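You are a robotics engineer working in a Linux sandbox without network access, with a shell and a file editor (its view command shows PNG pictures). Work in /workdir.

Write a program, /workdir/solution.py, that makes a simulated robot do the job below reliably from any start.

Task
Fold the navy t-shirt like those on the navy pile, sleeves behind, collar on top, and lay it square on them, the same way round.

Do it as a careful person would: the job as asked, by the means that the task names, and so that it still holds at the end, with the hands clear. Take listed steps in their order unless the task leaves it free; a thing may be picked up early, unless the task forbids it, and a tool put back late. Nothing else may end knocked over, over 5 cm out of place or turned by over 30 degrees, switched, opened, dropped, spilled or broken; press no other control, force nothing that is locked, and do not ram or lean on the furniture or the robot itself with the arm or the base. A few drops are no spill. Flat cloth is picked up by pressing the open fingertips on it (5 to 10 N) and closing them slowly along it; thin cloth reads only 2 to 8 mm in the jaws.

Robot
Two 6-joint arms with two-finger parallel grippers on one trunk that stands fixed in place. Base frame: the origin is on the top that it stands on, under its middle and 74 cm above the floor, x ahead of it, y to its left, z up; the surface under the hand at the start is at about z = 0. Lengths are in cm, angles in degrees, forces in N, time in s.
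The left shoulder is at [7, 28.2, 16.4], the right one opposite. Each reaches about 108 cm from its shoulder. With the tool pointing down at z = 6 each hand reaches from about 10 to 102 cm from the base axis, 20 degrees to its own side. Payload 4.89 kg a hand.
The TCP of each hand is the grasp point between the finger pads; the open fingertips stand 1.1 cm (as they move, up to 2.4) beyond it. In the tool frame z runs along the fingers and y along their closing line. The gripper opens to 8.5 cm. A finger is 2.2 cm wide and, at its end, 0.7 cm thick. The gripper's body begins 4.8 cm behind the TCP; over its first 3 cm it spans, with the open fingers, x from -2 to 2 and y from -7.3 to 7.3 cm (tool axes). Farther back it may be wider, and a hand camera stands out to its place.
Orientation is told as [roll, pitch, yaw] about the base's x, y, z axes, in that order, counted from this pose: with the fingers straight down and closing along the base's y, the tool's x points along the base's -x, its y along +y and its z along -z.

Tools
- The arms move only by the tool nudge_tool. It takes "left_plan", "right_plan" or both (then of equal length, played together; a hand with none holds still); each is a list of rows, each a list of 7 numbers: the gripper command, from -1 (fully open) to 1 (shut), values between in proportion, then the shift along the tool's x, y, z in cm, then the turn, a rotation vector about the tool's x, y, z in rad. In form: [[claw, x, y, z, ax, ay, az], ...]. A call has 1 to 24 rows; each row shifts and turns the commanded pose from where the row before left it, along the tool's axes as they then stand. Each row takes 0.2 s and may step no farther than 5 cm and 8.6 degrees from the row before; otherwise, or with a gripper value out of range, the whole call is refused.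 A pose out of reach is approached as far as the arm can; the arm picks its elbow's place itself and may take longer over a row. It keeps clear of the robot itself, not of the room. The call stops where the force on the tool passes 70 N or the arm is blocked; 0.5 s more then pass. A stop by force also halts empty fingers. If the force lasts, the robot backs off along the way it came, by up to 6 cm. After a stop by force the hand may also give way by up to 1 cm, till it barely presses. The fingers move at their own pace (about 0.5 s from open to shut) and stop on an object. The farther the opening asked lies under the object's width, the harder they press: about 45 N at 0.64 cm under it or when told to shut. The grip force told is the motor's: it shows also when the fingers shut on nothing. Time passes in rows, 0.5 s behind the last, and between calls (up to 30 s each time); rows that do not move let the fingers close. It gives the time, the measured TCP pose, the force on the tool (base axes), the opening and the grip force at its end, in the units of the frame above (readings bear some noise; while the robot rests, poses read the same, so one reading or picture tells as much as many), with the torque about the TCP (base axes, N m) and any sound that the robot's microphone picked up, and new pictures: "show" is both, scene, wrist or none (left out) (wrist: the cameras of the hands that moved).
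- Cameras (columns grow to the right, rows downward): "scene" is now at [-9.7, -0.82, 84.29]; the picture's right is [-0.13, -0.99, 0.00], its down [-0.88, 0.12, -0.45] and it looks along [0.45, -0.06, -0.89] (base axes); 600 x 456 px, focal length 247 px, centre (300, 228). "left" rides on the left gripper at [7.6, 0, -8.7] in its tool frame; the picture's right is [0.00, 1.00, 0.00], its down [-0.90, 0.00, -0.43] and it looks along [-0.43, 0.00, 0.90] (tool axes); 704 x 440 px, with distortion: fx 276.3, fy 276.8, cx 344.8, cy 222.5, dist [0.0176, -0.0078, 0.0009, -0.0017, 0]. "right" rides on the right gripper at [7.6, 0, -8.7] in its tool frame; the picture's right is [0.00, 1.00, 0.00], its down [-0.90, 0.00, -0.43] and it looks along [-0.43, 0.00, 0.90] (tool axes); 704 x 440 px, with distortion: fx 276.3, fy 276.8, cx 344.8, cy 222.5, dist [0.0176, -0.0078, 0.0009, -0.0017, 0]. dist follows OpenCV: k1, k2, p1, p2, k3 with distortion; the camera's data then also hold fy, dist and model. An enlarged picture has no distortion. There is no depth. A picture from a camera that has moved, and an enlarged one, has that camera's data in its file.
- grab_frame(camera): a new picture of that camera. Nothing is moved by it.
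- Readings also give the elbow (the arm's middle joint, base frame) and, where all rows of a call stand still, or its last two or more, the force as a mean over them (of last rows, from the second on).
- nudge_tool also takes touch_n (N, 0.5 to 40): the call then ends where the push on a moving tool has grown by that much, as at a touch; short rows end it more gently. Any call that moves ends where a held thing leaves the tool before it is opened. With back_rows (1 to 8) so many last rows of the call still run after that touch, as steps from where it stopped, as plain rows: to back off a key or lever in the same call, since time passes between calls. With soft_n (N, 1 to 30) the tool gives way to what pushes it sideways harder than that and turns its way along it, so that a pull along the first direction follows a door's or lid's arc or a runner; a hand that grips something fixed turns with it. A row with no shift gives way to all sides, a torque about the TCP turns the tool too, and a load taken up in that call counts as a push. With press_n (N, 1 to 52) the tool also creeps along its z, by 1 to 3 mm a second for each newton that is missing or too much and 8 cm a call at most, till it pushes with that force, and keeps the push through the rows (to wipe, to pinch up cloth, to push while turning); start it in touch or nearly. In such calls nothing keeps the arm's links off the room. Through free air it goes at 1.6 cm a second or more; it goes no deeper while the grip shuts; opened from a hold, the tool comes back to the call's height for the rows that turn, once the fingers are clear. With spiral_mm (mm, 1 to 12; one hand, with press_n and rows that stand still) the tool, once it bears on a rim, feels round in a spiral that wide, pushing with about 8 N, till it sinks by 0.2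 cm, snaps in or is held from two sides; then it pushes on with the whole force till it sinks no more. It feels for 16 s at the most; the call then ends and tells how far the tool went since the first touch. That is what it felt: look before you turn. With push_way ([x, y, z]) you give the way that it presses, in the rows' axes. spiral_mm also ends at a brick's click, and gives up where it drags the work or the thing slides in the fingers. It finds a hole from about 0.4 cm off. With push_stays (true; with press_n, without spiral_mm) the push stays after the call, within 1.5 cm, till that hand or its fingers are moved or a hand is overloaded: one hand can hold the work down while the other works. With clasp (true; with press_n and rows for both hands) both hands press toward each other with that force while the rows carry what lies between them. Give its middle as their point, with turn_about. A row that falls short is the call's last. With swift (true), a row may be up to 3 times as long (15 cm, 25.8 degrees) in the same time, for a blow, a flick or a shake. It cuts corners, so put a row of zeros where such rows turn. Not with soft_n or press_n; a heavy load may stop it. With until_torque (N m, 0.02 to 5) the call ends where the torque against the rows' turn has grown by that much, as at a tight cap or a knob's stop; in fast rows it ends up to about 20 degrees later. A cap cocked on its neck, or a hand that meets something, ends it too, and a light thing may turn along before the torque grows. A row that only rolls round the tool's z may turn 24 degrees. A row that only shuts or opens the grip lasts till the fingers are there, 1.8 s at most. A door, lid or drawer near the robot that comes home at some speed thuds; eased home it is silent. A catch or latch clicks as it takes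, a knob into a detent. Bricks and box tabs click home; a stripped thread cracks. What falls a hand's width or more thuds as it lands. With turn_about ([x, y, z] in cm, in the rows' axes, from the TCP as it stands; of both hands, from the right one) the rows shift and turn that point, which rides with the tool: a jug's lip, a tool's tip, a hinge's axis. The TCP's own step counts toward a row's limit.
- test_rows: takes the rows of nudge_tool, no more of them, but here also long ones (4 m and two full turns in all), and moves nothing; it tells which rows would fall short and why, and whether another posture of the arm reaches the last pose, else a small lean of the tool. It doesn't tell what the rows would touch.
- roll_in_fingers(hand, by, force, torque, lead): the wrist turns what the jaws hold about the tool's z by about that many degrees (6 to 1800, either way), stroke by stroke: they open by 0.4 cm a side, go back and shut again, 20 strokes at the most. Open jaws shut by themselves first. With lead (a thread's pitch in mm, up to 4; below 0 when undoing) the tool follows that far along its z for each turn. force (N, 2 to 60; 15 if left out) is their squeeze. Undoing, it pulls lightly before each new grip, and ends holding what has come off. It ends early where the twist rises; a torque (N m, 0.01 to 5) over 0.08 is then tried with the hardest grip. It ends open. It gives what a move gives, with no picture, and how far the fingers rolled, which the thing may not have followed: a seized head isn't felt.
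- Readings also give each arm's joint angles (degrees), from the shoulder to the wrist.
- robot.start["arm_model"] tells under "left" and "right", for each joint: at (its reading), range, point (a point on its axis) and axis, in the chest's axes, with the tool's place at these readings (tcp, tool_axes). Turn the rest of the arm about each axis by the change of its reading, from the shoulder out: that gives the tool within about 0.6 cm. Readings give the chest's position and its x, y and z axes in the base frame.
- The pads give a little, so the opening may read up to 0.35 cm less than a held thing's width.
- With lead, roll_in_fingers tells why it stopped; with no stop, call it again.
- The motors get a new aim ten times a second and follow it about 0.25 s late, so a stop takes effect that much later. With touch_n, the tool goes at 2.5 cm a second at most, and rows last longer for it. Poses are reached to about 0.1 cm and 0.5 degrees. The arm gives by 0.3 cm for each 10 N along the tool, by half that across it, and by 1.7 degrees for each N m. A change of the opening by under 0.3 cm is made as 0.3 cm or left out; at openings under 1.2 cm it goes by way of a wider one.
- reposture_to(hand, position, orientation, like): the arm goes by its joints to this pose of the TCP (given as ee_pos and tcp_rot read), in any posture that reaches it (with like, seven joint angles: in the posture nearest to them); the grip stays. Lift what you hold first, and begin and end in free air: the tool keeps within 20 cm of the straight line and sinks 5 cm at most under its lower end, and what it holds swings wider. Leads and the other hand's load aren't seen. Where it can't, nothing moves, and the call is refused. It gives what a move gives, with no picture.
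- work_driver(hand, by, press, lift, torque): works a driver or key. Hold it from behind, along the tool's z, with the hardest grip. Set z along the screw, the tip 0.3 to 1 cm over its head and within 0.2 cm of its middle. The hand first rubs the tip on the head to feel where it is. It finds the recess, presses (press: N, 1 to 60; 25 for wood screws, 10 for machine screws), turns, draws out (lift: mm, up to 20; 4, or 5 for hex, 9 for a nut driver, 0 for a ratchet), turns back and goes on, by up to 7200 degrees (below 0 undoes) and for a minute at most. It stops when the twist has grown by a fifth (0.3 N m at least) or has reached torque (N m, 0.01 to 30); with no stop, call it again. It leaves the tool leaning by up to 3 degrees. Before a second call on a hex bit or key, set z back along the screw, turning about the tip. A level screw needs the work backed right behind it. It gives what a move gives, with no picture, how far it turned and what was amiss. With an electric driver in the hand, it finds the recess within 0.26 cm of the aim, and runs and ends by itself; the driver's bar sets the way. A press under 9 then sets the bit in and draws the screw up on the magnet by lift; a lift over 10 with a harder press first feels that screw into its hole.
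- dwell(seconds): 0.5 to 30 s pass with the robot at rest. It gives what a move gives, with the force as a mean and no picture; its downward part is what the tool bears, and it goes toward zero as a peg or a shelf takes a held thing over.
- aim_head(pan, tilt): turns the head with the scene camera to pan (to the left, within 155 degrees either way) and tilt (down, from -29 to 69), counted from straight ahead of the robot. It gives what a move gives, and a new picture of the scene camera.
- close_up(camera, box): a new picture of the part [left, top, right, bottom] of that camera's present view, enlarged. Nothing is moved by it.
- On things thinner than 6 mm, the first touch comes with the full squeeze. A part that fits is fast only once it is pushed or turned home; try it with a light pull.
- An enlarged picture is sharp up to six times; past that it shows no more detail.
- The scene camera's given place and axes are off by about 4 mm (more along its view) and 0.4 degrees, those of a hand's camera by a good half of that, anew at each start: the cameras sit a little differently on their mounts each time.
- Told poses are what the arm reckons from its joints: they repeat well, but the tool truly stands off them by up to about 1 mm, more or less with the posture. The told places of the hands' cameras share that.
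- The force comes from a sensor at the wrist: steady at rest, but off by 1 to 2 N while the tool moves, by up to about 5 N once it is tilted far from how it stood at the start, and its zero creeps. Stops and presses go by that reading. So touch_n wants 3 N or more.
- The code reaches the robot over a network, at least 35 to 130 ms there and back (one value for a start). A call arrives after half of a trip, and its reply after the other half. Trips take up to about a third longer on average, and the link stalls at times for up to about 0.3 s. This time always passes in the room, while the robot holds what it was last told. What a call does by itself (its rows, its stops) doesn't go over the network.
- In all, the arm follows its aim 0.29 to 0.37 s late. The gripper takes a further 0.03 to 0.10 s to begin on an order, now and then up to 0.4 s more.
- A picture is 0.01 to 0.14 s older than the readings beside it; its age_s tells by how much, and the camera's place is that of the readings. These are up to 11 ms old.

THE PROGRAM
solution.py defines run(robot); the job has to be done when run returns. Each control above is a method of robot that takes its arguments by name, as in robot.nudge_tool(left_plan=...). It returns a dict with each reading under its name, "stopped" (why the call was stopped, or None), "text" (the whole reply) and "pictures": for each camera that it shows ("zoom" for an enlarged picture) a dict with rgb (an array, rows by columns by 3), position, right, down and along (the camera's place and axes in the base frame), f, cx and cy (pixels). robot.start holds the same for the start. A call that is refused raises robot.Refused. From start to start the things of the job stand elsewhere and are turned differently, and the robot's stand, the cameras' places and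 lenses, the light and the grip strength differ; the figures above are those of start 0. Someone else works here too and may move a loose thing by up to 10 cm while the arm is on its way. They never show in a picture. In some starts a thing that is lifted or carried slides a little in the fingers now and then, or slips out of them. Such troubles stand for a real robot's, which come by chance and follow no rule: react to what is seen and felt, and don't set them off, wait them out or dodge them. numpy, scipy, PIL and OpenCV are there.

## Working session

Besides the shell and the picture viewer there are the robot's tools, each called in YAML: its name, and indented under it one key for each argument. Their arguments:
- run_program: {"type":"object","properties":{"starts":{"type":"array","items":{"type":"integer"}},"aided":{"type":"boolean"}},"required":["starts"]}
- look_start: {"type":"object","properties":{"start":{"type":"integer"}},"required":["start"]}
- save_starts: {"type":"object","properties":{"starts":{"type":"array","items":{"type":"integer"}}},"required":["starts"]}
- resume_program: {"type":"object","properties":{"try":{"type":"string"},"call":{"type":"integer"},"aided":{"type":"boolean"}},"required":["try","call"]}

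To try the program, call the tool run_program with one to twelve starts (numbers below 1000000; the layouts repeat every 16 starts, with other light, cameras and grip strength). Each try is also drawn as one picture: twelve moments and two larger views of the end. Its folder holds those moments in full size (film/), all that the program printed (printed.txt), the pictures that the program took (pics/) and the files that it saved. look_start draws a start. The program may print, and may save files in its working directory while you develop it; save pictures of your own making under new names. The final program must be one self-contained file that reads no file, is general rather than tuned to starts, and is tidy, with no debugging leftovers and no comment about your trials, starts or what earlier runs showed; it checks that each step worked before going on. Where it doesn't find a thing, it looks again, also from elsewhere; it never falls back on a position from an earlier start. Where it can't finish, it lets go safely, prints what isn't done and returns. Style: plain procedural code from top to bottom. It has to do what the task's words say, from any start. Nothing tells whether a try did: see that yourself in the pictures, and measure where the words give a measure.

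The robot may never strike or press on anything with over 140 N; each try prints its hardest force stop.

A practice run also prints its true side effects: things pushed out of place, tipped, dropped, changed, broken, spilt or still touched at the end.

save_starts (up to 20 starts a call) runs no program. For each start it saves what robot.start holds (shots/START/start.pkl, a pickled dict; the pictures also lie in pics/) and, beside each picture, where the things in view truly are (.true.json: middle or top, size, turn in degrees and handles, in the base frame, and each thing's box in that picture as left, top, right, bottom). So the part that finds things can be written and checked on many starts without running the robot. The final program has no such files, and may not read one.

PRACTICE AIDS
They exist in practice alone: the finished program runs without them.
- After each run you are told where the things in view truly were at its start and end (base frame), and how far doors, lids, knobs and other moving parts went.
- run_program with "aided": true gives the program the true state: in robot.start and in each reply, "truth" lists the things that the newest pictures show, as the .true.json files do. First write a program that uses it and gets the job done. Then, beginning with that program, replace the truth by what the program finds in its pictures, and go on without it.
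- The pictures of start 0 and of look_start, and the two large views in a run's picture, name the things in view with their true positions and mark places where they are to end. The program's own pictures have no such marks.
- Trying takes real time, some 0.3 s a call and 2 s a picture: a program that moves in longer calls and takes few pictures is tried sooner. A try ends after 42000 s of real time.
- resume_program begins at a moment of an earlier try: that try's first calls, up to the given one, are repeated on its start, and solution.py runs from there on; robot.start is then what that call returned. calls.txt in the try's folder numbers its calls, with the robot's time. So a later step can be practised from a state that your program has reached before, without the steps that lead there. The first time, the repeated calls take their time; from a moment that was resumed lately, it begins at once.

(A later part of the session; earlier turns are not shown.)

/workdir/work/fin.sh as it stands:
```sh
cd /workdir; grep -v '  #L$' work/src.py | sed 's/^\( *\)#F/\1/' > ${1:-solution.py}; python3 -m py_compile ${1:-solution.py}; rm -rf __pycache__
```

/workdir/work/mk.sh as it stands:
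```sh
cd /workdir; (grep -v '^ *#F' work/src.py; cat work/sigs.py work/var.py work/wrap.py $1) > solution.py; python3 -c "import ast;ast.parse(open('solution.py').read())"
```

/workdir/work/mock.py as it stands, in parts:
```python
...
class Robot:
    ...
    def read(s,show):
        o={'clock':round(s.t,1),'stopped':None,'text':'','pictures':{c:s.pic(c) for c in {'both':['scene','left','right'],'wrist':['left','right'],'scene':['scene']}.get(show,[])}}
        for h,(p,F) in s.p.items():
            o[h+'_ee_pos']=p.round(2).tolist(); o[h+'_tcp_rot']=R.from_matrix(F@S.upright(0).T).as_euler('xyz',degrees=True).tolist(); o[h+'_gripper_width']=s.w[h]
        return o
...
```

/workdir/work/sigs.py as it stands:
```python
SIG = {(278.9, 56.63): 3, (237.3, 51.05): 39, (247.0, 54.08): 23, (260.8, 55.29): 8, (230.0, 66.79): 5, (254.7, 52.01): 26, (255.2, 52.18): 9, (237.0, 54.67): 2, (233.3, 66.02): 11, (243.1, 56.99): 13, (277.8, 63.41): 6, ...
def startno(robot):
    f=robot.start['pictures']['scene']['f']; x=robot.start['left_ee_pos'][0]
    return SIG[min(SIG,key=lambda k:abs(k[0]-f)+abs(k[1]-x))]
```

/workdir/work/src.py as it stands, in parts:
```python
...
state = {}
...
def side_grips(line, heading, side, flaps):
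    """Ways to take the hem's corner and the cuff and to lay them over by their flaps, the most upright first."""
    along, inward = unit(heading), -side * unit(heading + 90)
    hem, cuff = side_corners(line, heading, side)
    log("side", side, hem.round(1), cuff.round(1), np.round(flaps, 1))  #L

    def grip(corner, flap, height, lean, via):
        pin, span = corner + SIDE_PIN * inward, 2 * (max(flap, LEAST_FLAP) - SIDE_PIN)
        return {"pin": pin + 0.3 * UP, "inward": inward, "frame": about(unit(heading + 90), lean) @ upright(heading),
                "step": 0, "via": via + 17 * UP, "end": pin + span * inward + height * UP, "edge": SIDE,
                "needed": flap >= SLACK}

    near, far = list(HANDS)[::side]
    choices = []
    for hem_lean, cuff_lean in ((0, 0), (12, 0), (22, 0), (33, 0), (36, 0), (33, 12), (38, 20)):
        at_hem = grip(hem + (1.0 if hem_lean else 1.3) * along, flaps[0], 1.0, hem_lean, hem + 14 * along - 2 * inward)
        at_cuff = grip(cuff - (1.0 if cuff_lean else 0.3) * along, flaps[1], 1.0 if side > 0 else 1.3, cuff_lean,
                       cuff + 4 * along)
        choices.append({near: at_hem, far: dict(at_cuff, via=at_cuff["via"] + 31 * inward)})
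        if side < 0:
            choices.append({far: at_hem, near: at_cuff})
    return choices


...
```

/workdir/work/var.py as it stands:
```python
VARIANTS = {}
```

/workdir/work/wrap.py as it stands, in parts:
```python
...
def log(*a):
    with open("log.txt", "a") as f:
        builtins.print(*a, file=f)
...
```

View /workdir/work/v.png

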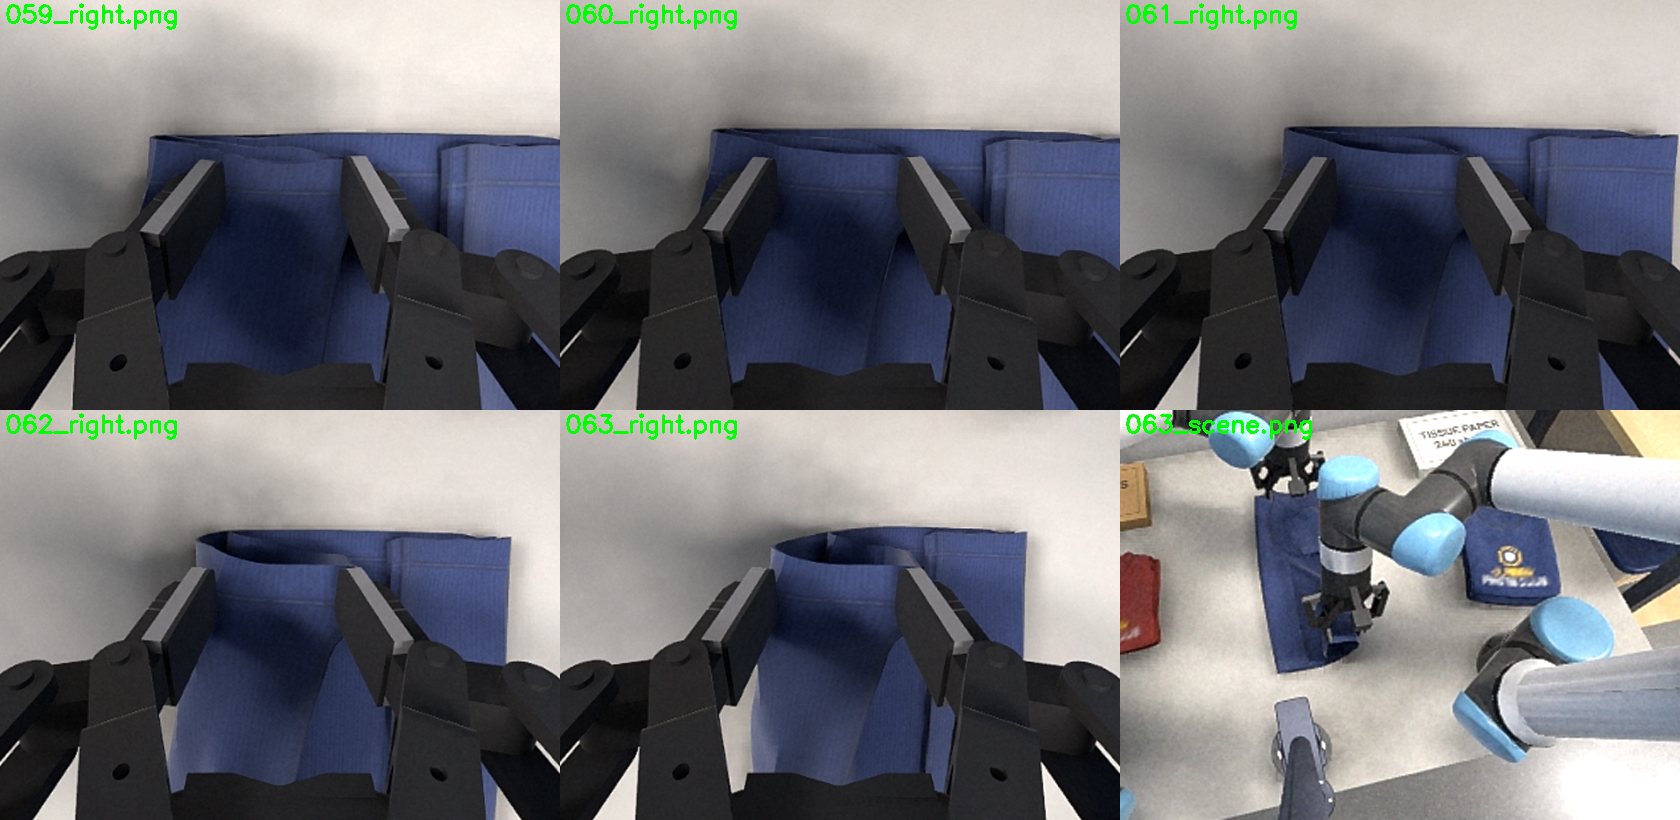

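```bash
cd /workdir && python3 - <<'E'
s=open('work/src.py').read()
a='((0, 0), (12, 0), (22, 0), (33, 0),'
assert s.count(a)==1
s=s.replace(a,'((0, 0), (12, 0), (17, 0), (22, 0), (33, 0),')
open('work/src.py','w').write(s)
E
cat > work/x76.py <<'E'

_nudge3 = nudge
def nudge(plans, **options):
    ok = _nudge3(plans, **options)
    for l in state["reading"]["text"].split("\n"):
        if "out of reach" in l: log("SHORT", state["reading"]["clock"], options, l[:220])
    return ok
E
sh work/mk.sh work/x76.py
```

```text
(no output)
```

run_program:
  starts: [245,277,293,292,251,252,264,270,243,246,247,255]
  aided: true

```text
start 245: the program ran to its end; ended at 148 s after 84 calls; force stops 0; side effects: none; picture: runs/076_start245/film.png
truly, at the start (base frame, cm): navy t-shirt middle [38.1, -8.0, 0.2], its own corners (two of the hem, then the upper outer ends) [[15.0, -24.7, 0.2], [15.0, 8.6, 0.2], [49.6, 17.2, 0.3], [49.6, -33.2, 0.3]], the middle of its top edge [58.4, -8.0, 0.2], 100% lying open; tissue paper pack middle [62.5, -51.0, 1.8], turned -90.0 degrees; folded navy t-shirt middle [29.7, -48.2, 5.2], turned -105.0 degrees; folded navy t-shirt middle [29.4, -48.6, 3.1], turned -103.0 degrees; folded navy t-shirt middle [29.9, -49.1, 1.0], turned -106.0 degrees; mailing bags pack middle [62.5, 35.0, 1.8], turned -90.0 degrees; folded red t-shirt middle [36.5, 30.8, 3.1], turned -89.0 degrees; folded red t-shirt middle [36.9, 30.1, 1.0], turned -91.0 degrees
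truly, at the end (base frame, cm): navy t-shirt middle [28.3, -47.0, 7.6], its own corners (two of the hem, then the upper outer ends) [[34.3, -48.8, 7.1], [35.6, -50.6, 7.5], [31.5, -43.6, 7.7], [31.4, -52.0, 7.3]], the middle of its top edge [38.5, -51.3, 6.4], 27% lying open; folded navy t-shirt middle [29.7, -48.2, 5.2], turned -105.0 degrees; folded navy t-shirt middle [29.4, -48.6, 3.1], turned -103.0 degrees; folded navy t-shirt middle [29.9, -49.1, 1.0], turned -106.0 degrees; tissue paper pack middle [62.5, -51.0, 1.8], turned -90.0 degrees

start 277: the program ran to its end; ended at 158 s after 86 calls; force stops 0; side effects: none; picture: runs/076_start277/film.png
truly, at the start (base frame, cm): navy t-shirt middle [38.1, -8.0, 0.2], its own corners (two of the hem, then the upper outer ends) [[15.0, -24.7, 0.2], [15.0, 8.6, 0.2], [49.6, 17.2, 0.3], [49.6, -33.2, 0.3]], the middle of its top edge [58.4, -8.0, 0.2], 100% lying open; tissue paper pack middle [62.5, -51.0, 1.8], turned -90.0 degrees; mailing bags pack middle [62.5, 35.0, 1.8], turned -90.0 degrees; folded red t-shirt middle [36.5, 30.8, 3.1], turned -89.0 degrees; folded red t-shirt middle [36.9, 30.1, 1.0], turned -91.0 degrees; folded navy t-shirt middle [29.7, -48.2, 5.2], turned -105.0 degrees; folded navy t-shirt middle [29.4, -48.6, 3.1], turned -103.0 degrees
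truly, at the end (base frame, cm): navy t-shirt middle [28.5, -47.0, 7.4], its own corners (two of the hem, then the upper outer ends) [[38.1, -46.4, 7.8], [36.7, -55.0, 7.7], [31.3, -42.4, 8.0], [30.9, -52.3, 7.0]], the middle of its top edge [39.1, -49.8, 6.8], 27% lying open; folded navy t-shirt middle [29.7, -48.2, 5.2], turned -105.0 degrees; folded navy t-shirt middle [29.4, -48.6, 3.1], turned -103.0 degrees; folded navy t-shirt middle [29.9, -49.1, 1.0], turned -106.0 degrees; tissue paper pack middle [62.5, -51.0, 1.8], turned -90.0 degrees

start 293: the program ran to its end; ended at 145 s after 85 calls; force stops 0; side effects: none; picture: runs/076_start293/film.png
truly, at the start (base frame, cm): navy t-shirt middle [38.1, -8.0, 0.2], its own corners (two of the hem, then the upper outer ends) [[15.0, -24.7, 0.2], [15.0, 8.6, 0.2], [49.6, 17.2, 0.3], [49.6, -33.2, 0.3]], the middle of its top edge [58.4, -8.0, 0.2], 100% lying open; tissue paper pack middle [62.5, -51.0, 1.8], turned -90.0 degrees; folded navy t-shirt middle [29.7, -48.2, 5.2], turned -105.0 degrees; folded navy t-shirt middle [29.4, -48.6, 3.1], turned -103.0 degrees; mailing bags pack middle [62.5, 35.0, 1.8], turned -90.0 degrees; folded red t-shirt middle [36.5, 30.8, 3.1], turned -89.0 degrees; folded red t-shirt middle [36.9, 30.1, 1.0], turned -91.0 degrees
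truly, at the end (base frame, cm): navy t-shirt middle [28.7, -48.2, 7.5], its own corners (two of the hem, then the upper outer ends) [[38.6, -48.1, 7.7], [35.9, -55.9, 7.3], [30.8, -44.2, 8.5], [31.1, -53.5, 6.8]], the middle of its top edge [39.3, -50.5, 6.7], 27% lying open; folded navy t-shirt middle [29.7, -48.2, 5.2], turned -104.0 degrees; folded navy t-shirt middle [29.4, -48.7, 3.1], turned -103.0 degrees; folded navy t-shirt middle [29.9, -49.1, 1.0], turned -106.0 degrees; tissue paper pack middle [62.5, -51.0, 1.8], turned -90.0 degrees; microfibre lens cloth middle [28.1, -91.2, 16.1], its own corners [[18.3, -82.8, 16.2], [19.6, -100.5, 16.1], [37.3, -99.3, 16.2], [36.0, -81.7, 16.1]], 100% lying open

start 292: the program ran to its end; ended at 155 s after 88 calls; force stops 0; side effects: none; picture: runs/076_start292/film.png
truly, at the start (base frame, cm): navy t-shirt middle [38.1, 7.0, 0.2], its own corners (two of the hem, then the upper outer ends) [[15.0, -9.7, 0.2], [15.0, 23.6, 0.2], [49.6, 32.2, 0.3], [49.6, -18.2, 0.3]], the middle of its top edge [58.4, 7.0, 0.2], 100% lying open; mailing bags pack middle [62.5, 50.0, 1.8], turned -90.0 degrees; tissue paper pack middle [62.5, -36.0, 1.8], turned -90.0 degrees; folded red t-shirt middle [36.5, 45.8, 3.1], turned -89.0 degrees; folded red t-shirt middle [36.9, 45.1, 1.0], turned -91.0 degrees; folded navy t-shirt middle [26.6, -32.5, 5.2], turned -71.0 degrees; folded navy t-shirt middle [26.5, -32.7, 3.1], turned -70.0 degrees
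truly, at the end (base frame, cm): navy t-shirt middle [25.2, -32.2, 7.5], its own corners (two of the hem, then the upper outer ends) [[33.5, -27.0, 7.5], [33.7, -32.8, 7.1], [23.9, -27.8, 7.8], [30.2, -35.3, 7.3]], the middle of its top edge [35.8, -29.2, 6.4], 27% lying open; folded navy t-shirt middle [26.6, -32.5, 5.2], turned -71.0 degrees; folded navy t-shirt middle [26.5, -32.7, 3.1], turned -70.0 degrees; folded navy t-shirt middle [27.3, -32.8, 1.0], turned -72.0 degrees; tissue paper pack middle [62.5, -36.0, 1.8], turned -90.0 degrees

start 251: the program ran to its end; ended at 157 s after 81 calls; force stops 0; side effects: none; picture: runs/076_start251/film.png
truly, at the start (base frame, cm): navy t-shirt middle [38.1, -3.0, 0.2], its own corners (two of the hem, then the upper outer ends) [[15.0, -19.7, 0.2], [15.0, 13.6, 0.2], [49.6, 22.2, 0.3], [49.6, -28.2, 0.3]], the middle of its top edge [58.4, -3.0, 0.2], 100% lying open; tissue paper pack middle [62.5, -46.0, 1.8], turned -90.0 degrees; mailing bags pack middle [62.5, 40.0, 1.8], turned -90.0 degrees; folded navy t-shirt middle [38.3, -39.4, 5.2], turned -96.0 degrees; folded navy t-shirt middle [38.1, -39.9, 3.1], turned -95.0 degrees; folded navy t-shirt middle [38.6, -40.7, 1.0], turned -98.0 degrees; folded red t-shirt middle [36.5, 35.8, 3.1], turned -89.0 degrees; folded red t-shirt middle [36.9, 35.1, 1.0], turned -91.0 degrees
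truly, at the end (base frame, cm): navy t-shirt middle [37.4, -38.8, 7.4], its own corners (two of the hem, then the upper outer ends) [[46.8, -37.3, 7.2], [45.0, -42.1, 7.2], [39.3, -34.1, 7.6], [41.0, -43.3, 7.4]], the middle of its top edge [48.4, -40.8, 6.7], 27% lying open; folded navy t-shirt middle [38.3, -39.5, 5.2], turned -96.0 degrees; folded navy t-shirt middle [38.1, -39.9, 3.1], turned -95.0 degrees; folded navy t-shirt middle [38.6, -40.7, 1.0], turned -98.0 degrees; tissue paper pack middle [62.5, -46.0, 1.8], turned -90.0 degrees

start 252: the program ran to its end; ended at 156 s after 82 calls; force stops 0; side effects: none; picture: runs/076_start252/film.png
truly, at the start (base frame, cm): navy t-shirt middle [33.1, 7.0, 0.2], its own corners (two of the hem, then the upper outer ends) [[10.0, -9.7, 0.2], [10.0, 23.6, 0.2], [44.6, 32.2, 0.3], [44.6, -18.2, 0.3]], the middle of its top edge [53.4, 7.0, 0.2], 100% lying open; mailing bags pack middle [57.5, 50.0, 1.8], turned -90.0 degrees; folded red t-shirt middle [31.5, 45.8, 3.1], turned -89.0 degrees; folded red t-shirt middle [31.9, 45.1, 1.0], turned -91.0 degrees; tissue paper pack middle [57.5, -36.0, 1.8], turned -90.0 degrees; folded navy t-shirt middle [31.4, -33.4, 5.2], turned -91.0 degrees
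truly, at the end (base frame, cm): navy t-shirt middle [30.9, -33.5, 7.4], its own corners (two of the hem, then the upper outer ends) [[40.2, -29.4, 7.9], [40.2, -37.8, 7.2], [30.6, -28.6, 7.7], [33.9, -37.5, 7.3]], the middle of its top edge [41.9, -33.5, 7.3], 26% lying open; folded navy t-shirt middle [31.4, -33.4, 5.2], turned -91.0 degrees; folded navy t-shirt middle [31.4, -33.4, 3.1], turned -90.0 degrees; folded navy t-shirt middle [31.8, -34.1, 1.0], turned -92.0 degrees; tissue paper pack middle [57.5, -36.0, 1.8], turned -90.0 degrees

start 264: the program ran to its end; ended at 140 s after 84 calls; force stops 0; side effects: none; picture: runs/076_start264/film.png
truly, at the start (base frame, cm): navy t-shirt middle [38.1, 12.0, 0.2], its own corners (two of the hem, then the upper outer ends) [[15.0, -4.7, 0.2], [15.0, 28.6, 0.2], [49.6, 37.2, 0.3], [49.6, -13.2, 0.3]], the middle of its top edge [58.4, 12.0, 0.2], 100% lying open; mailing bags pack middle [62.5, 55.0, 1.8], turned -90.0 degrees; folded red t-shirt middle [36.5, 50.8, 3.1], turned -89.0 degrees; folded red t-shirt middle [36.9, 50.1, 1.0], turned -91.0 degrees; tissue paper pack middle [62.5, -31.0, 1.8], turned -90.0 degrees; folded navy t-shirt middle [23.5, -22.7, 5.2], turned -104.0 degrees
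truly, at the end (base frame, cm): navy t-shirt middle [22.4, -22.6, 7.5], its own corners (two of the hem, then the upper outer ends) [[32.8, -21.0, 7.6], [29.1, -27.6, 7.2], [23.6, -18.9, 7.8], [24.4, -28.0, 7.1]], the middle of its top edge [33.1, -25.0, 6.6], 26% lying open; folded navy t-shirt middle [23.6, -22.8, 5.2], turned -104.0 degrees; folded navy t-shirt middle [23.3, -23.3, 3.1], turned -103.0 degrees; folded navy t-shirt middle [23.7, -23.8, 1.0], turned -105.0 degrees; tissue paper pack middle [62.5, -31.0, 1.8], turned -90.0 degrees

start 270: the program ran to its end; ended at 152 s after 82 calls; force stops 0; side effects: none; picture: runs/076_start270/film.png
truly, at the start (base frame, cm): navy t-shirt middle [38.1, 12.0, 0.2], its own corners (two of the hem, then the upper outer ends) [[15.0, -4.7, 0.2], [15.0, 28.6, 0.2], [49.6, 37.2, 0.3], [49.6, -13.2, 0.3]], the middle of its top edge [58.4, 12.0, 0.2], 100% lying open; folded red t-shirt middle [36.5, 50.8, 3.1], turned -89.0 degrees; mailing bags pack middle [62.5, 55.0, 1.8], turned -90.0 degrees; folded red t-shirt middle [36.9, 50.1, 1.0], turned -91.0 degrees; tissue paper pack middle [62.5, -31.0, 1.8], turned -90.0 degrees; folded navy t-shirt middle [24.2, -20.6, 5.2], turned -109.0 degrees; folded navy t-shirt middle [23.9, -20.7, 3.1], turned -108.0 degrees
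truly, at the end (base frame, cm): navy t-shirt middle [22.8, -19.9, 7.4], its own corners (two of the hem, then the upper outer ends) [[32.5, -19.1, 7.2], [30.3, -25.4, 7.6], [26.1, -16.1, 7.6], [25.3, -24.3, 7.4]], the middle of its top edge [33.1, -24.3, 6.4], 27% lying open; folded navy t-shirt middle [24.2, -20.6, 5.2], turned -109.0 degrees; folded navy t-shirt middle [23.9, -20.7, 3.1], turned -108.0 degrees; folded navy t-shirt middle [24.3, -21.2, 1.0], turned -110.0 degrees; folded red t-shirt middle [36.5, 50.8, 3.1], turned -89.0 degrees; folded red t-shirt middle [36.9, 50.1, 1.0], turned -91.0 degrees; tissue paper pack middle [62.5, -31.0, 1.8], turned -90.0 degrees

start 243: the program ran to its end; ended at 146 s after 82 calls; force stops 0; side effects: none; picture: runs/076_start243/film.png
truly, at the start (base frame, cm): navy t-shirt middle [38.1, 12.0, 0.2], its own corners (two of the hem, then the upper outer ends) [[15.0, -4.7, 0.2], [15.0, 28.6, 0.2], [49.6, 37.2, 0.3], [49.6, -13.2, 0.3]], the middle of its top edge [58.4, 12.0, 0.2], 100% lying open; mailing bags pack middle [62.5, 55.0, 1.8], turned -90.0 degrees; tissue paper pack middle [62.5, -31.0, 1.8], turned -90.0 degrees; folded red t-shirt middle [36.5, 50.8, 3.1], turned -89.0 degrees; folded red t-shirt middle [36.9, 50.1, 1.0], turned -91.0 degrees; folded navy t-shirt middle [26.6, -24.3, 5.2], turned -78.0 degrees; folded navy t-shirt middle [26.6, -23.9, 3.1], turned -77.0 degrees; folded navy t-shirt middle [27.3, -24.2, 1.0], turned -80.0 degrees
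truly, at the end (base frame, cm): navy t-shirt middle [26.1, -23.9, 7.3], its own corners (two of the hem, then the upper outer ends) [[34.7, -18.4, 7.2], [36.2, -25.0, 7.2], [27.3, -19.1, 7.6], [30.9, -27.4, 7.2]], the middle of its top edge [37.1, -22.4, 6.5], 27% lying open; folded navy t-shirt middle [26.6, -24.3, 5.2], turned -78.0 degrees; folded navy t-shirt middle [26.6, -23.9, 3.1], turned -77.0 degrees; folded navy t-shirt middle [27.3, -24.2, 1.0], turned -80.0 degrees; tissue paper pack middle [62.5, -31.0, 1.8], turned -90.0 degrees

start 246: the program ran to its end; ended at 149 s after 82 calls; force stops 0; side effects: none; picture: runs/076_start246/film.png
truly, at the start (base frame, cm): navy t-shirt middle [38.1, 12.0, 0.2], its own corners (two of the hem, then the upper outer ends) [[15.0, -4.7, 0.2], [15.0, 28.6, 0.2], [49.6, 37.2, 0.3], [49.6, -13.2, 0.3]], the middle of its top edge [58.4, 12.0, 0.2], 100% lying open; folded red t-shirt middle [36.5, 50.8, 3.1], turned -89.0 degrees; folded red t-shirt middle [36.9, 50.1, 1.0], turned -91.0 degrees; mailing bags pack middle [62.5, 55.0, 1.8], turned -90.0 degrees; tissue paper pack middle [62.5, -31.0, 1.8], turned -90.0 degrees; folded navy t-shirt middle [35.1, -27.0, 5.2], turned -95.0 degrees; folded navy t-shirt middle [34.9, -27.3, 3.1], turned -94.0 degrees; folded navy t-shirt middle [35.4, -28.1, 1.0], turned -97.0 degrees
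truly, at the end (base frame, cm): navy t-shirt middle [34.2, -26.5, 7.4], its own corners (two of the hem, then the upper outer ends) [[44.1, -24.3, 7.2], [43.6, -30.8, 7.3], [35.3, -21.4, 7.6], [38.1, -30.9, 7.2]], the middle of its top edge [45.1, -28.0, 7.0], 27% lying open; folded navy t-shirt middle [35.1, -27.0, 5.2], turned -95.0 degrees; folded navy t-shirt middle [34.9, -27.3, 3.1], turned -94.0 degrees; folded navy t-shirt middle [35.4, -28.1, 1.0], turned -97.0 degrees; tissue paper pack middle [62.5, -31.0, 1.8], turned -90.0 degrees

start 247: the program ran to its end; ended at 150 s after 76 calls; force stops 0; side effects: none; picture: runs/076_start247/film.png
truly, at the start (base frame, cm): navy t-shirt middle [38.1, 2.0, 0.2], its own corners (two of the hem, then the upper outer ends) [[15.0, -14.7, 0.2], [15.0, 18.6, 0.2], [49.6, 27.2, 0.3], [49.6, -23.2, 0.3]], the middle of its top edge [58.4, 2.0, 0.2], 100% lying open; tissue paper pack middle [62.5, -41.0, 1.8], turned -90.0 degrees; folded navy t-shirt middle [37.2, -39.5, 5.2], turned -102.0 degrees; mailing bags pack middle [62.5, 45.0, 1.8], turned -90.0 degrees; folded navy t-shirt middle [37.0, -40.1, 3.1], turned -101.0 degrees; folded navy t-shirt middle [37.4, -40.6, 1.0], turned -104.0 degrees; folded red t-shirt middle [36.5, 40.8, 3.1], turned -89.0 degrees; folded red t-shirt middle [36.9, 40.1, 1.0], turned -91.0 degrees
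truly, at the end (base frame, cm): navy t-shirt middle [36.6, -39.1, 7.4], its own corners (two of the hem, then the upper outer ends) [[46.8, -37.3, 7.2], [44.3, -44.5, 7.2], [39.3, -34.4, 7.8], [38.7, -44.0, 7.1]], the middle of its top edge [47.1, -42.3, 6.4], 28% lying open; folded navy t-shirt middle [37.2, -39.5, 5.2], turned -102.0 degrees; folded navy t-shirt middle [37.0, -40.1, 3.1], turned -101.0 degrees; folded navy t-shirt middle [37.4, -40.6, 1.0], turned -104.0 degrees; tissue paper pack middle [62.5, -41.0, 1.8], turned -90.0 degrees

start 255: the program ran to its end; ended at 160 s after 93 calls; force stops 0; side effects: none; picture: runs/076_start255/film.png
truly, at the start (base frame, cm): navy t-shirt middle [38.1, 12.0, 0.2], its own corners (two of the hem, then the upper outer ends) [[15.0, -4.7, 0.2], [15.0, 28.6, 0.2], [49.6, 37.2, 0.3], [49.6, -13.2, 0.3]], the middle of its top edge [58.4, 12.0, 0.2], 100% lying open; folded red t-shirt middle [36.5, 50.8, 3.1], turned -89.0 degrees; folded red t-shirt middle [36.9, 50.1, 1.0], turned -91.0 degrees; mailing bags pack middle [62.5, 55.0, 1.8], turned -90.0 degrees; folded navy t-shirt middle [27.4, -25.9, 5.2], turned -89.0 degrees; folded navy t-shirt middle [27.5, -25.7, 3.1], turned -88.0 degrees; folded navy t-shirt middle [28.0, -26.5, 1.0], turned -90.0 degrees; tissue paper pack middle [62.5, -31.0, 1.8], turned -90.0 degrees
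truly, at the end (base frame, cm): navy t-shirt middle [26.4, -25.9, 7.4], its own corners (two of the hem, then the upper outer ends) [[35.8, -22.1, 7.2], [34.9, -29.4, 7.2], [28.6, -22.0, 7.7], [28.7, -30.6, 7.1]], the middle of its top edge [37.4, -25.8, 6.4], 28% lying open; folded navy t-shirt middle [27.4, -25.9, 5.2], turned -89.0 degrees; folded navy t-shirt middle [27.5, -25.7, 3.1], turned -87.0 degrees; folded navy t-shirt middle [28.0, -26.5, 1.0], turned -90.0 degrees; tissue paper pack middle [62.5, -31.0, 1.8], turned -90.0 degrees
```

```bash
cd /workdir && cp work/final_069.py solution.py; S="245 277 293 292 251 252 264 270 243 246 247 255"; for n in $S; do echo "== $n L$((n%16)) $(grep -E '^(try|slide|alone|collar|final|drawn)' runs/076_start$n/log.txt | cut -c1-16 | tr '\n' ';') $(grep 'end pose' runs/076_start$n/log.txt | tail -1)"; grep -E '^(SHORT|arrived|Not)|stopped' runs/076_start$n/log.txt | grep -v 'held thing' | cut -c1-200; done; python3 work/me.py 076 $S; rm -rf runs/076*/__pycache__
```

```text
== 245 L5 try 0 0 left;try 17 0 right;try 0 0 left;collar 0.05;final 1.1 0.6; end pose {'left': 10, 'right': 10} slice(None, None, None)
== 277 L5 try 0 0 left;try 17 0 right;try 0 0 left;collar 0.01;final 1.6 1.1; end pose {'left': 10, 'right': 10} slice(None, None, None)
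== 293 L5 try 0 0 left;try 17 0 right;try 0 0 left;collar 0.04;final 1.3 0.5; end pose {'left': 10, 'right': 10} slice(None, None, None)
== 292 L4 try 12 0 left;try 0 0 right;try 0 0 left;alone left;alone right;collar 0.01;final 1.3 0.8; end pose {'left': 0, 'right': 0} slice(None, None, None)
== 251 L11 try 0 0 left;slide t=41.9 w=6;try 0 0 right;try 0 0 left;collar 0.04;final 1.2 0.8; end pose {'left': 0, 'right': 0} slice(None, None, None)
== 252 L12 slide t=18.6 w=5;try 12 0 left;try 0 0 right;try 0 0 left;collar 0.03;final 0.6 0.5; end pose {'left': 0, 'right': 0} slice(None, None, None)
== 264 L8 try 33 0 left;try 0 0 right;try 8 0 left;collar 0.04;final 0.4 0.3; end pose {'left': 6, 'right': 6} slice(None, None, None)
== 270 L14 try 33 0 left;try 0 0 right;try 8 0 left;collar 0.04;final 0.5 0.3; end pose {'left': 0, 'right': 0} slice(None, None, None)
== 243 L3 try 33 0 left;try 0 0 right;try 8 0 left;collar 0.02;final 1.1 0.6; end pose {'left': 0, 'right': 0} slice(None, None, None)
== 246 L6 try 33 0 left;try 0 0 right;try 8 0 left;collar 0.05;final 0.7 0.4; end pose {'left': 0, 'right': 0} slice(None, None, None)
== 247 L7 try 0 0 left;try 0 0 right;try 0 0 left;collar 0.06;final 1.0 0.5; end pose {'left': 0, 'right': 0} slice(None, None, None)
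== 255 L15 slide t=18.5 w=6;try 33 0 left;try 0 0 right;try 0 0 left;collar 0.05;final 0.8 0.6; end pose {'left': 0, 'right': 0} slice(None, None, None)
245 off pile edges: near +0.3 far -1.6 left +1.4 right -0.6 size 21.6 x 19.6 turn -0.7
277 off pile edges: near +0.2 far -1.4 left +1.4 right -0.6 size 21.8 x 19.1 turn -2.3
293 off pile edges: near -0.9 far -0.6 left +0.3 right +1.0 size 21.3 x 19.3 turn -2.9
292 off pile edges: near -0.4 far -0.8 left +1.7 right -0.9 size 21.6 x 19.2 turn -3.2
251 off pile edges: near -0.7 far -0.1 left +0.9 right -0.7 size 22.0 x 18.9 turn -3.3
252 off pile edges: near -1.0 far -0.3 left -0.3 right +0.6 size 21.5 x 19.1 turn +2.0
264 off pile edges: near -1.1 far -0.8 left +0.2 right +0.3 size 20.9 x 19.0 turn -2.2
270 off pile edges: near +0.7 far -1.0 left +0.1 right +0.3 size 22.0 x 19.1 turn +3.7
243 off pile edges: near -0.7 far -0.0 left +0.8 right -0.3 size 22.1 x 19.5 turn -1.2
246 off pile edges: near -0.8 far -0.5 left +0.3 right -0.3 size 21.3 x 19.0 turn +2.3
247 off pile edges: near -0.7 far -0.2 left +0.8 right +0.3 size 21.6 x 19.7 turn -2.9
255 off pile edges: near -0.8 far -0.4 left +0.6 right +0.4 size 21.7 x 19.5 turn -1.7
```

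View /workdir/work/v.png

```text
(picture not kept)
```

```bash
cd /workdir && sh work/fin.sh && cp solution.py work/final_077.py && cp work/src.py work/src_077.py && diff work/final_069.py solution.py; awk 'length>120' solution.py | wc -l; grep -nE 'log\(|truth|peek|ALONE|open\(|#L|#F' solution.py; md5sum solution.py; ls -d runs/*_start{309,325,308,256,257,258,259,262,263,265,267,268} 2>/dev/null
```

```text
32a33
> SPARE = 0.6                             # room that a grip has to leave toward the trunk; it grows with each attempt
178c179
< def move(legs, step=4.5, turn=8.3, most=24, show="none", **options):
---
> def move(legs, step=4.5, turn=8.3, most=24, show="none", within=1.5, **options):
194c195
<     return True
---
>     return all(np.linalg.norm(path[-1][0] - pose(hand)[0]) < within for hand, path in paths.items())
204,207c205,210
<     """Raise the hands straight up till no cloth can cling to them."""
<     goals = {hand: [(pose(hand)[0] + 10 * UP, pose(hand)[1], opening)] for hand in hands}
<     if not move(goals):
<         move(goals)
---
>     """Raise the hands till no cloth can cling to them: straight up, or slanting away from a shoulder in the way."""
>     starts = {hand: pose(hand) for hand in hands}
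>     for ahead in (0, 0, 10):
>         if move({hand: [(position + 10 * UP + ahead * unit(0), frame, opening)]
>                  for hand, (position, frame) in starts.items()}):
>             break
393,394c396,401
<     if not (move(legs, show="wrist") or move(legs, show="wrist")):
<         raise Unfinished("an arm is held up on its way to look")
---
>     if not move(legs, show="wrist", within=5):
>         # Arms that hold each other up go one after the other.
>         for name in (*(name for name in legs if name != hand), hand):
>             arrived = move({name: legs[name]}, show="wrist", within=5)
>         if not arrived:
>             raise Unfinished("an arm is held up on its way to look")
622,623c629,635
< def first_in_reach(choices, opening, rows):
<     """The first choice of grips with which the arms can lay an edge over, or None."""
---
> def first_in_reach(choices, opening, rows, attempt):
>     """The first choice of grips with which the arms can lay an edge over with some room to spare, or None."""
>     def path(grip):
>         nearer = dict(grip, pin=grip["pin"] - SPARE * (attempt + 1) * unit(0))
>         return (approach(grip, opening) + [straddle(nearer, opening, rise) for rise in (4, -0.3)]
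>                 + arc(grip, rows)[::2] + ending_poses(grip))
> 
625,626c637
<         if feasible({hand: approach(grip, opening) + [straddle(grip, opening, -0.3)] + arc(grip, rows)[::2]
<                      + ending_poses(grip) for hand, grip in grips.items()}):
---
>         if feasible({hand: path(grip) for hand, grip in grips.items()}):
673c684,685
<     pull(line, heading, (16.5 - line[:, 0].min()) * unit(0) - np.clip(centroid(line)[1], -2.5, 2.5) * unit(90))
---
>     ahead = max(16.5 - line[:, 0].min(), 0)
>     pull(line, heading, ahead * unit(0) - np.clip(centroid(line)[1], -2.5, 2.5) * unit(90))
733c745
<     for hem_lean, cuff_lean in ((0, 0), (12, 0), (22, 0), (33, 0), (36, 0), (33, 12), (38, 20)):
---
>     for hem_lean, cuff_lean in ((0, 0), (12, 0), (17, 0), (22, 0), (33, 0), (36, 0), (33, 12), (38, 20)):
746c758
<     for _ in range(TRIES + 1):
---
>     for attempt in range(TRIES + 1):
754c766
<             grips = first_in_reach(side_grips(line, heading, side, flaps), SIDE_PIN + 1, 11)
---
>             grips = first_in_reach(side_grips(line, heading, side, flaps), SIDE_PIN + 1, 11, attempt)
791,792c803,804
<     for _ in range(TRIES):
<         grips = first_in_reach(hem_grips(line, heading), HEM_PIN + 1, 15)
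---
>     for attempt in range(TRIES):
>         grips = first_in_reach(hem_grips(line, heading), HEM_PIN + 1, 15, attempt)
0
90ab7d37240bad37415b836ba84a2abe  solution.py
```

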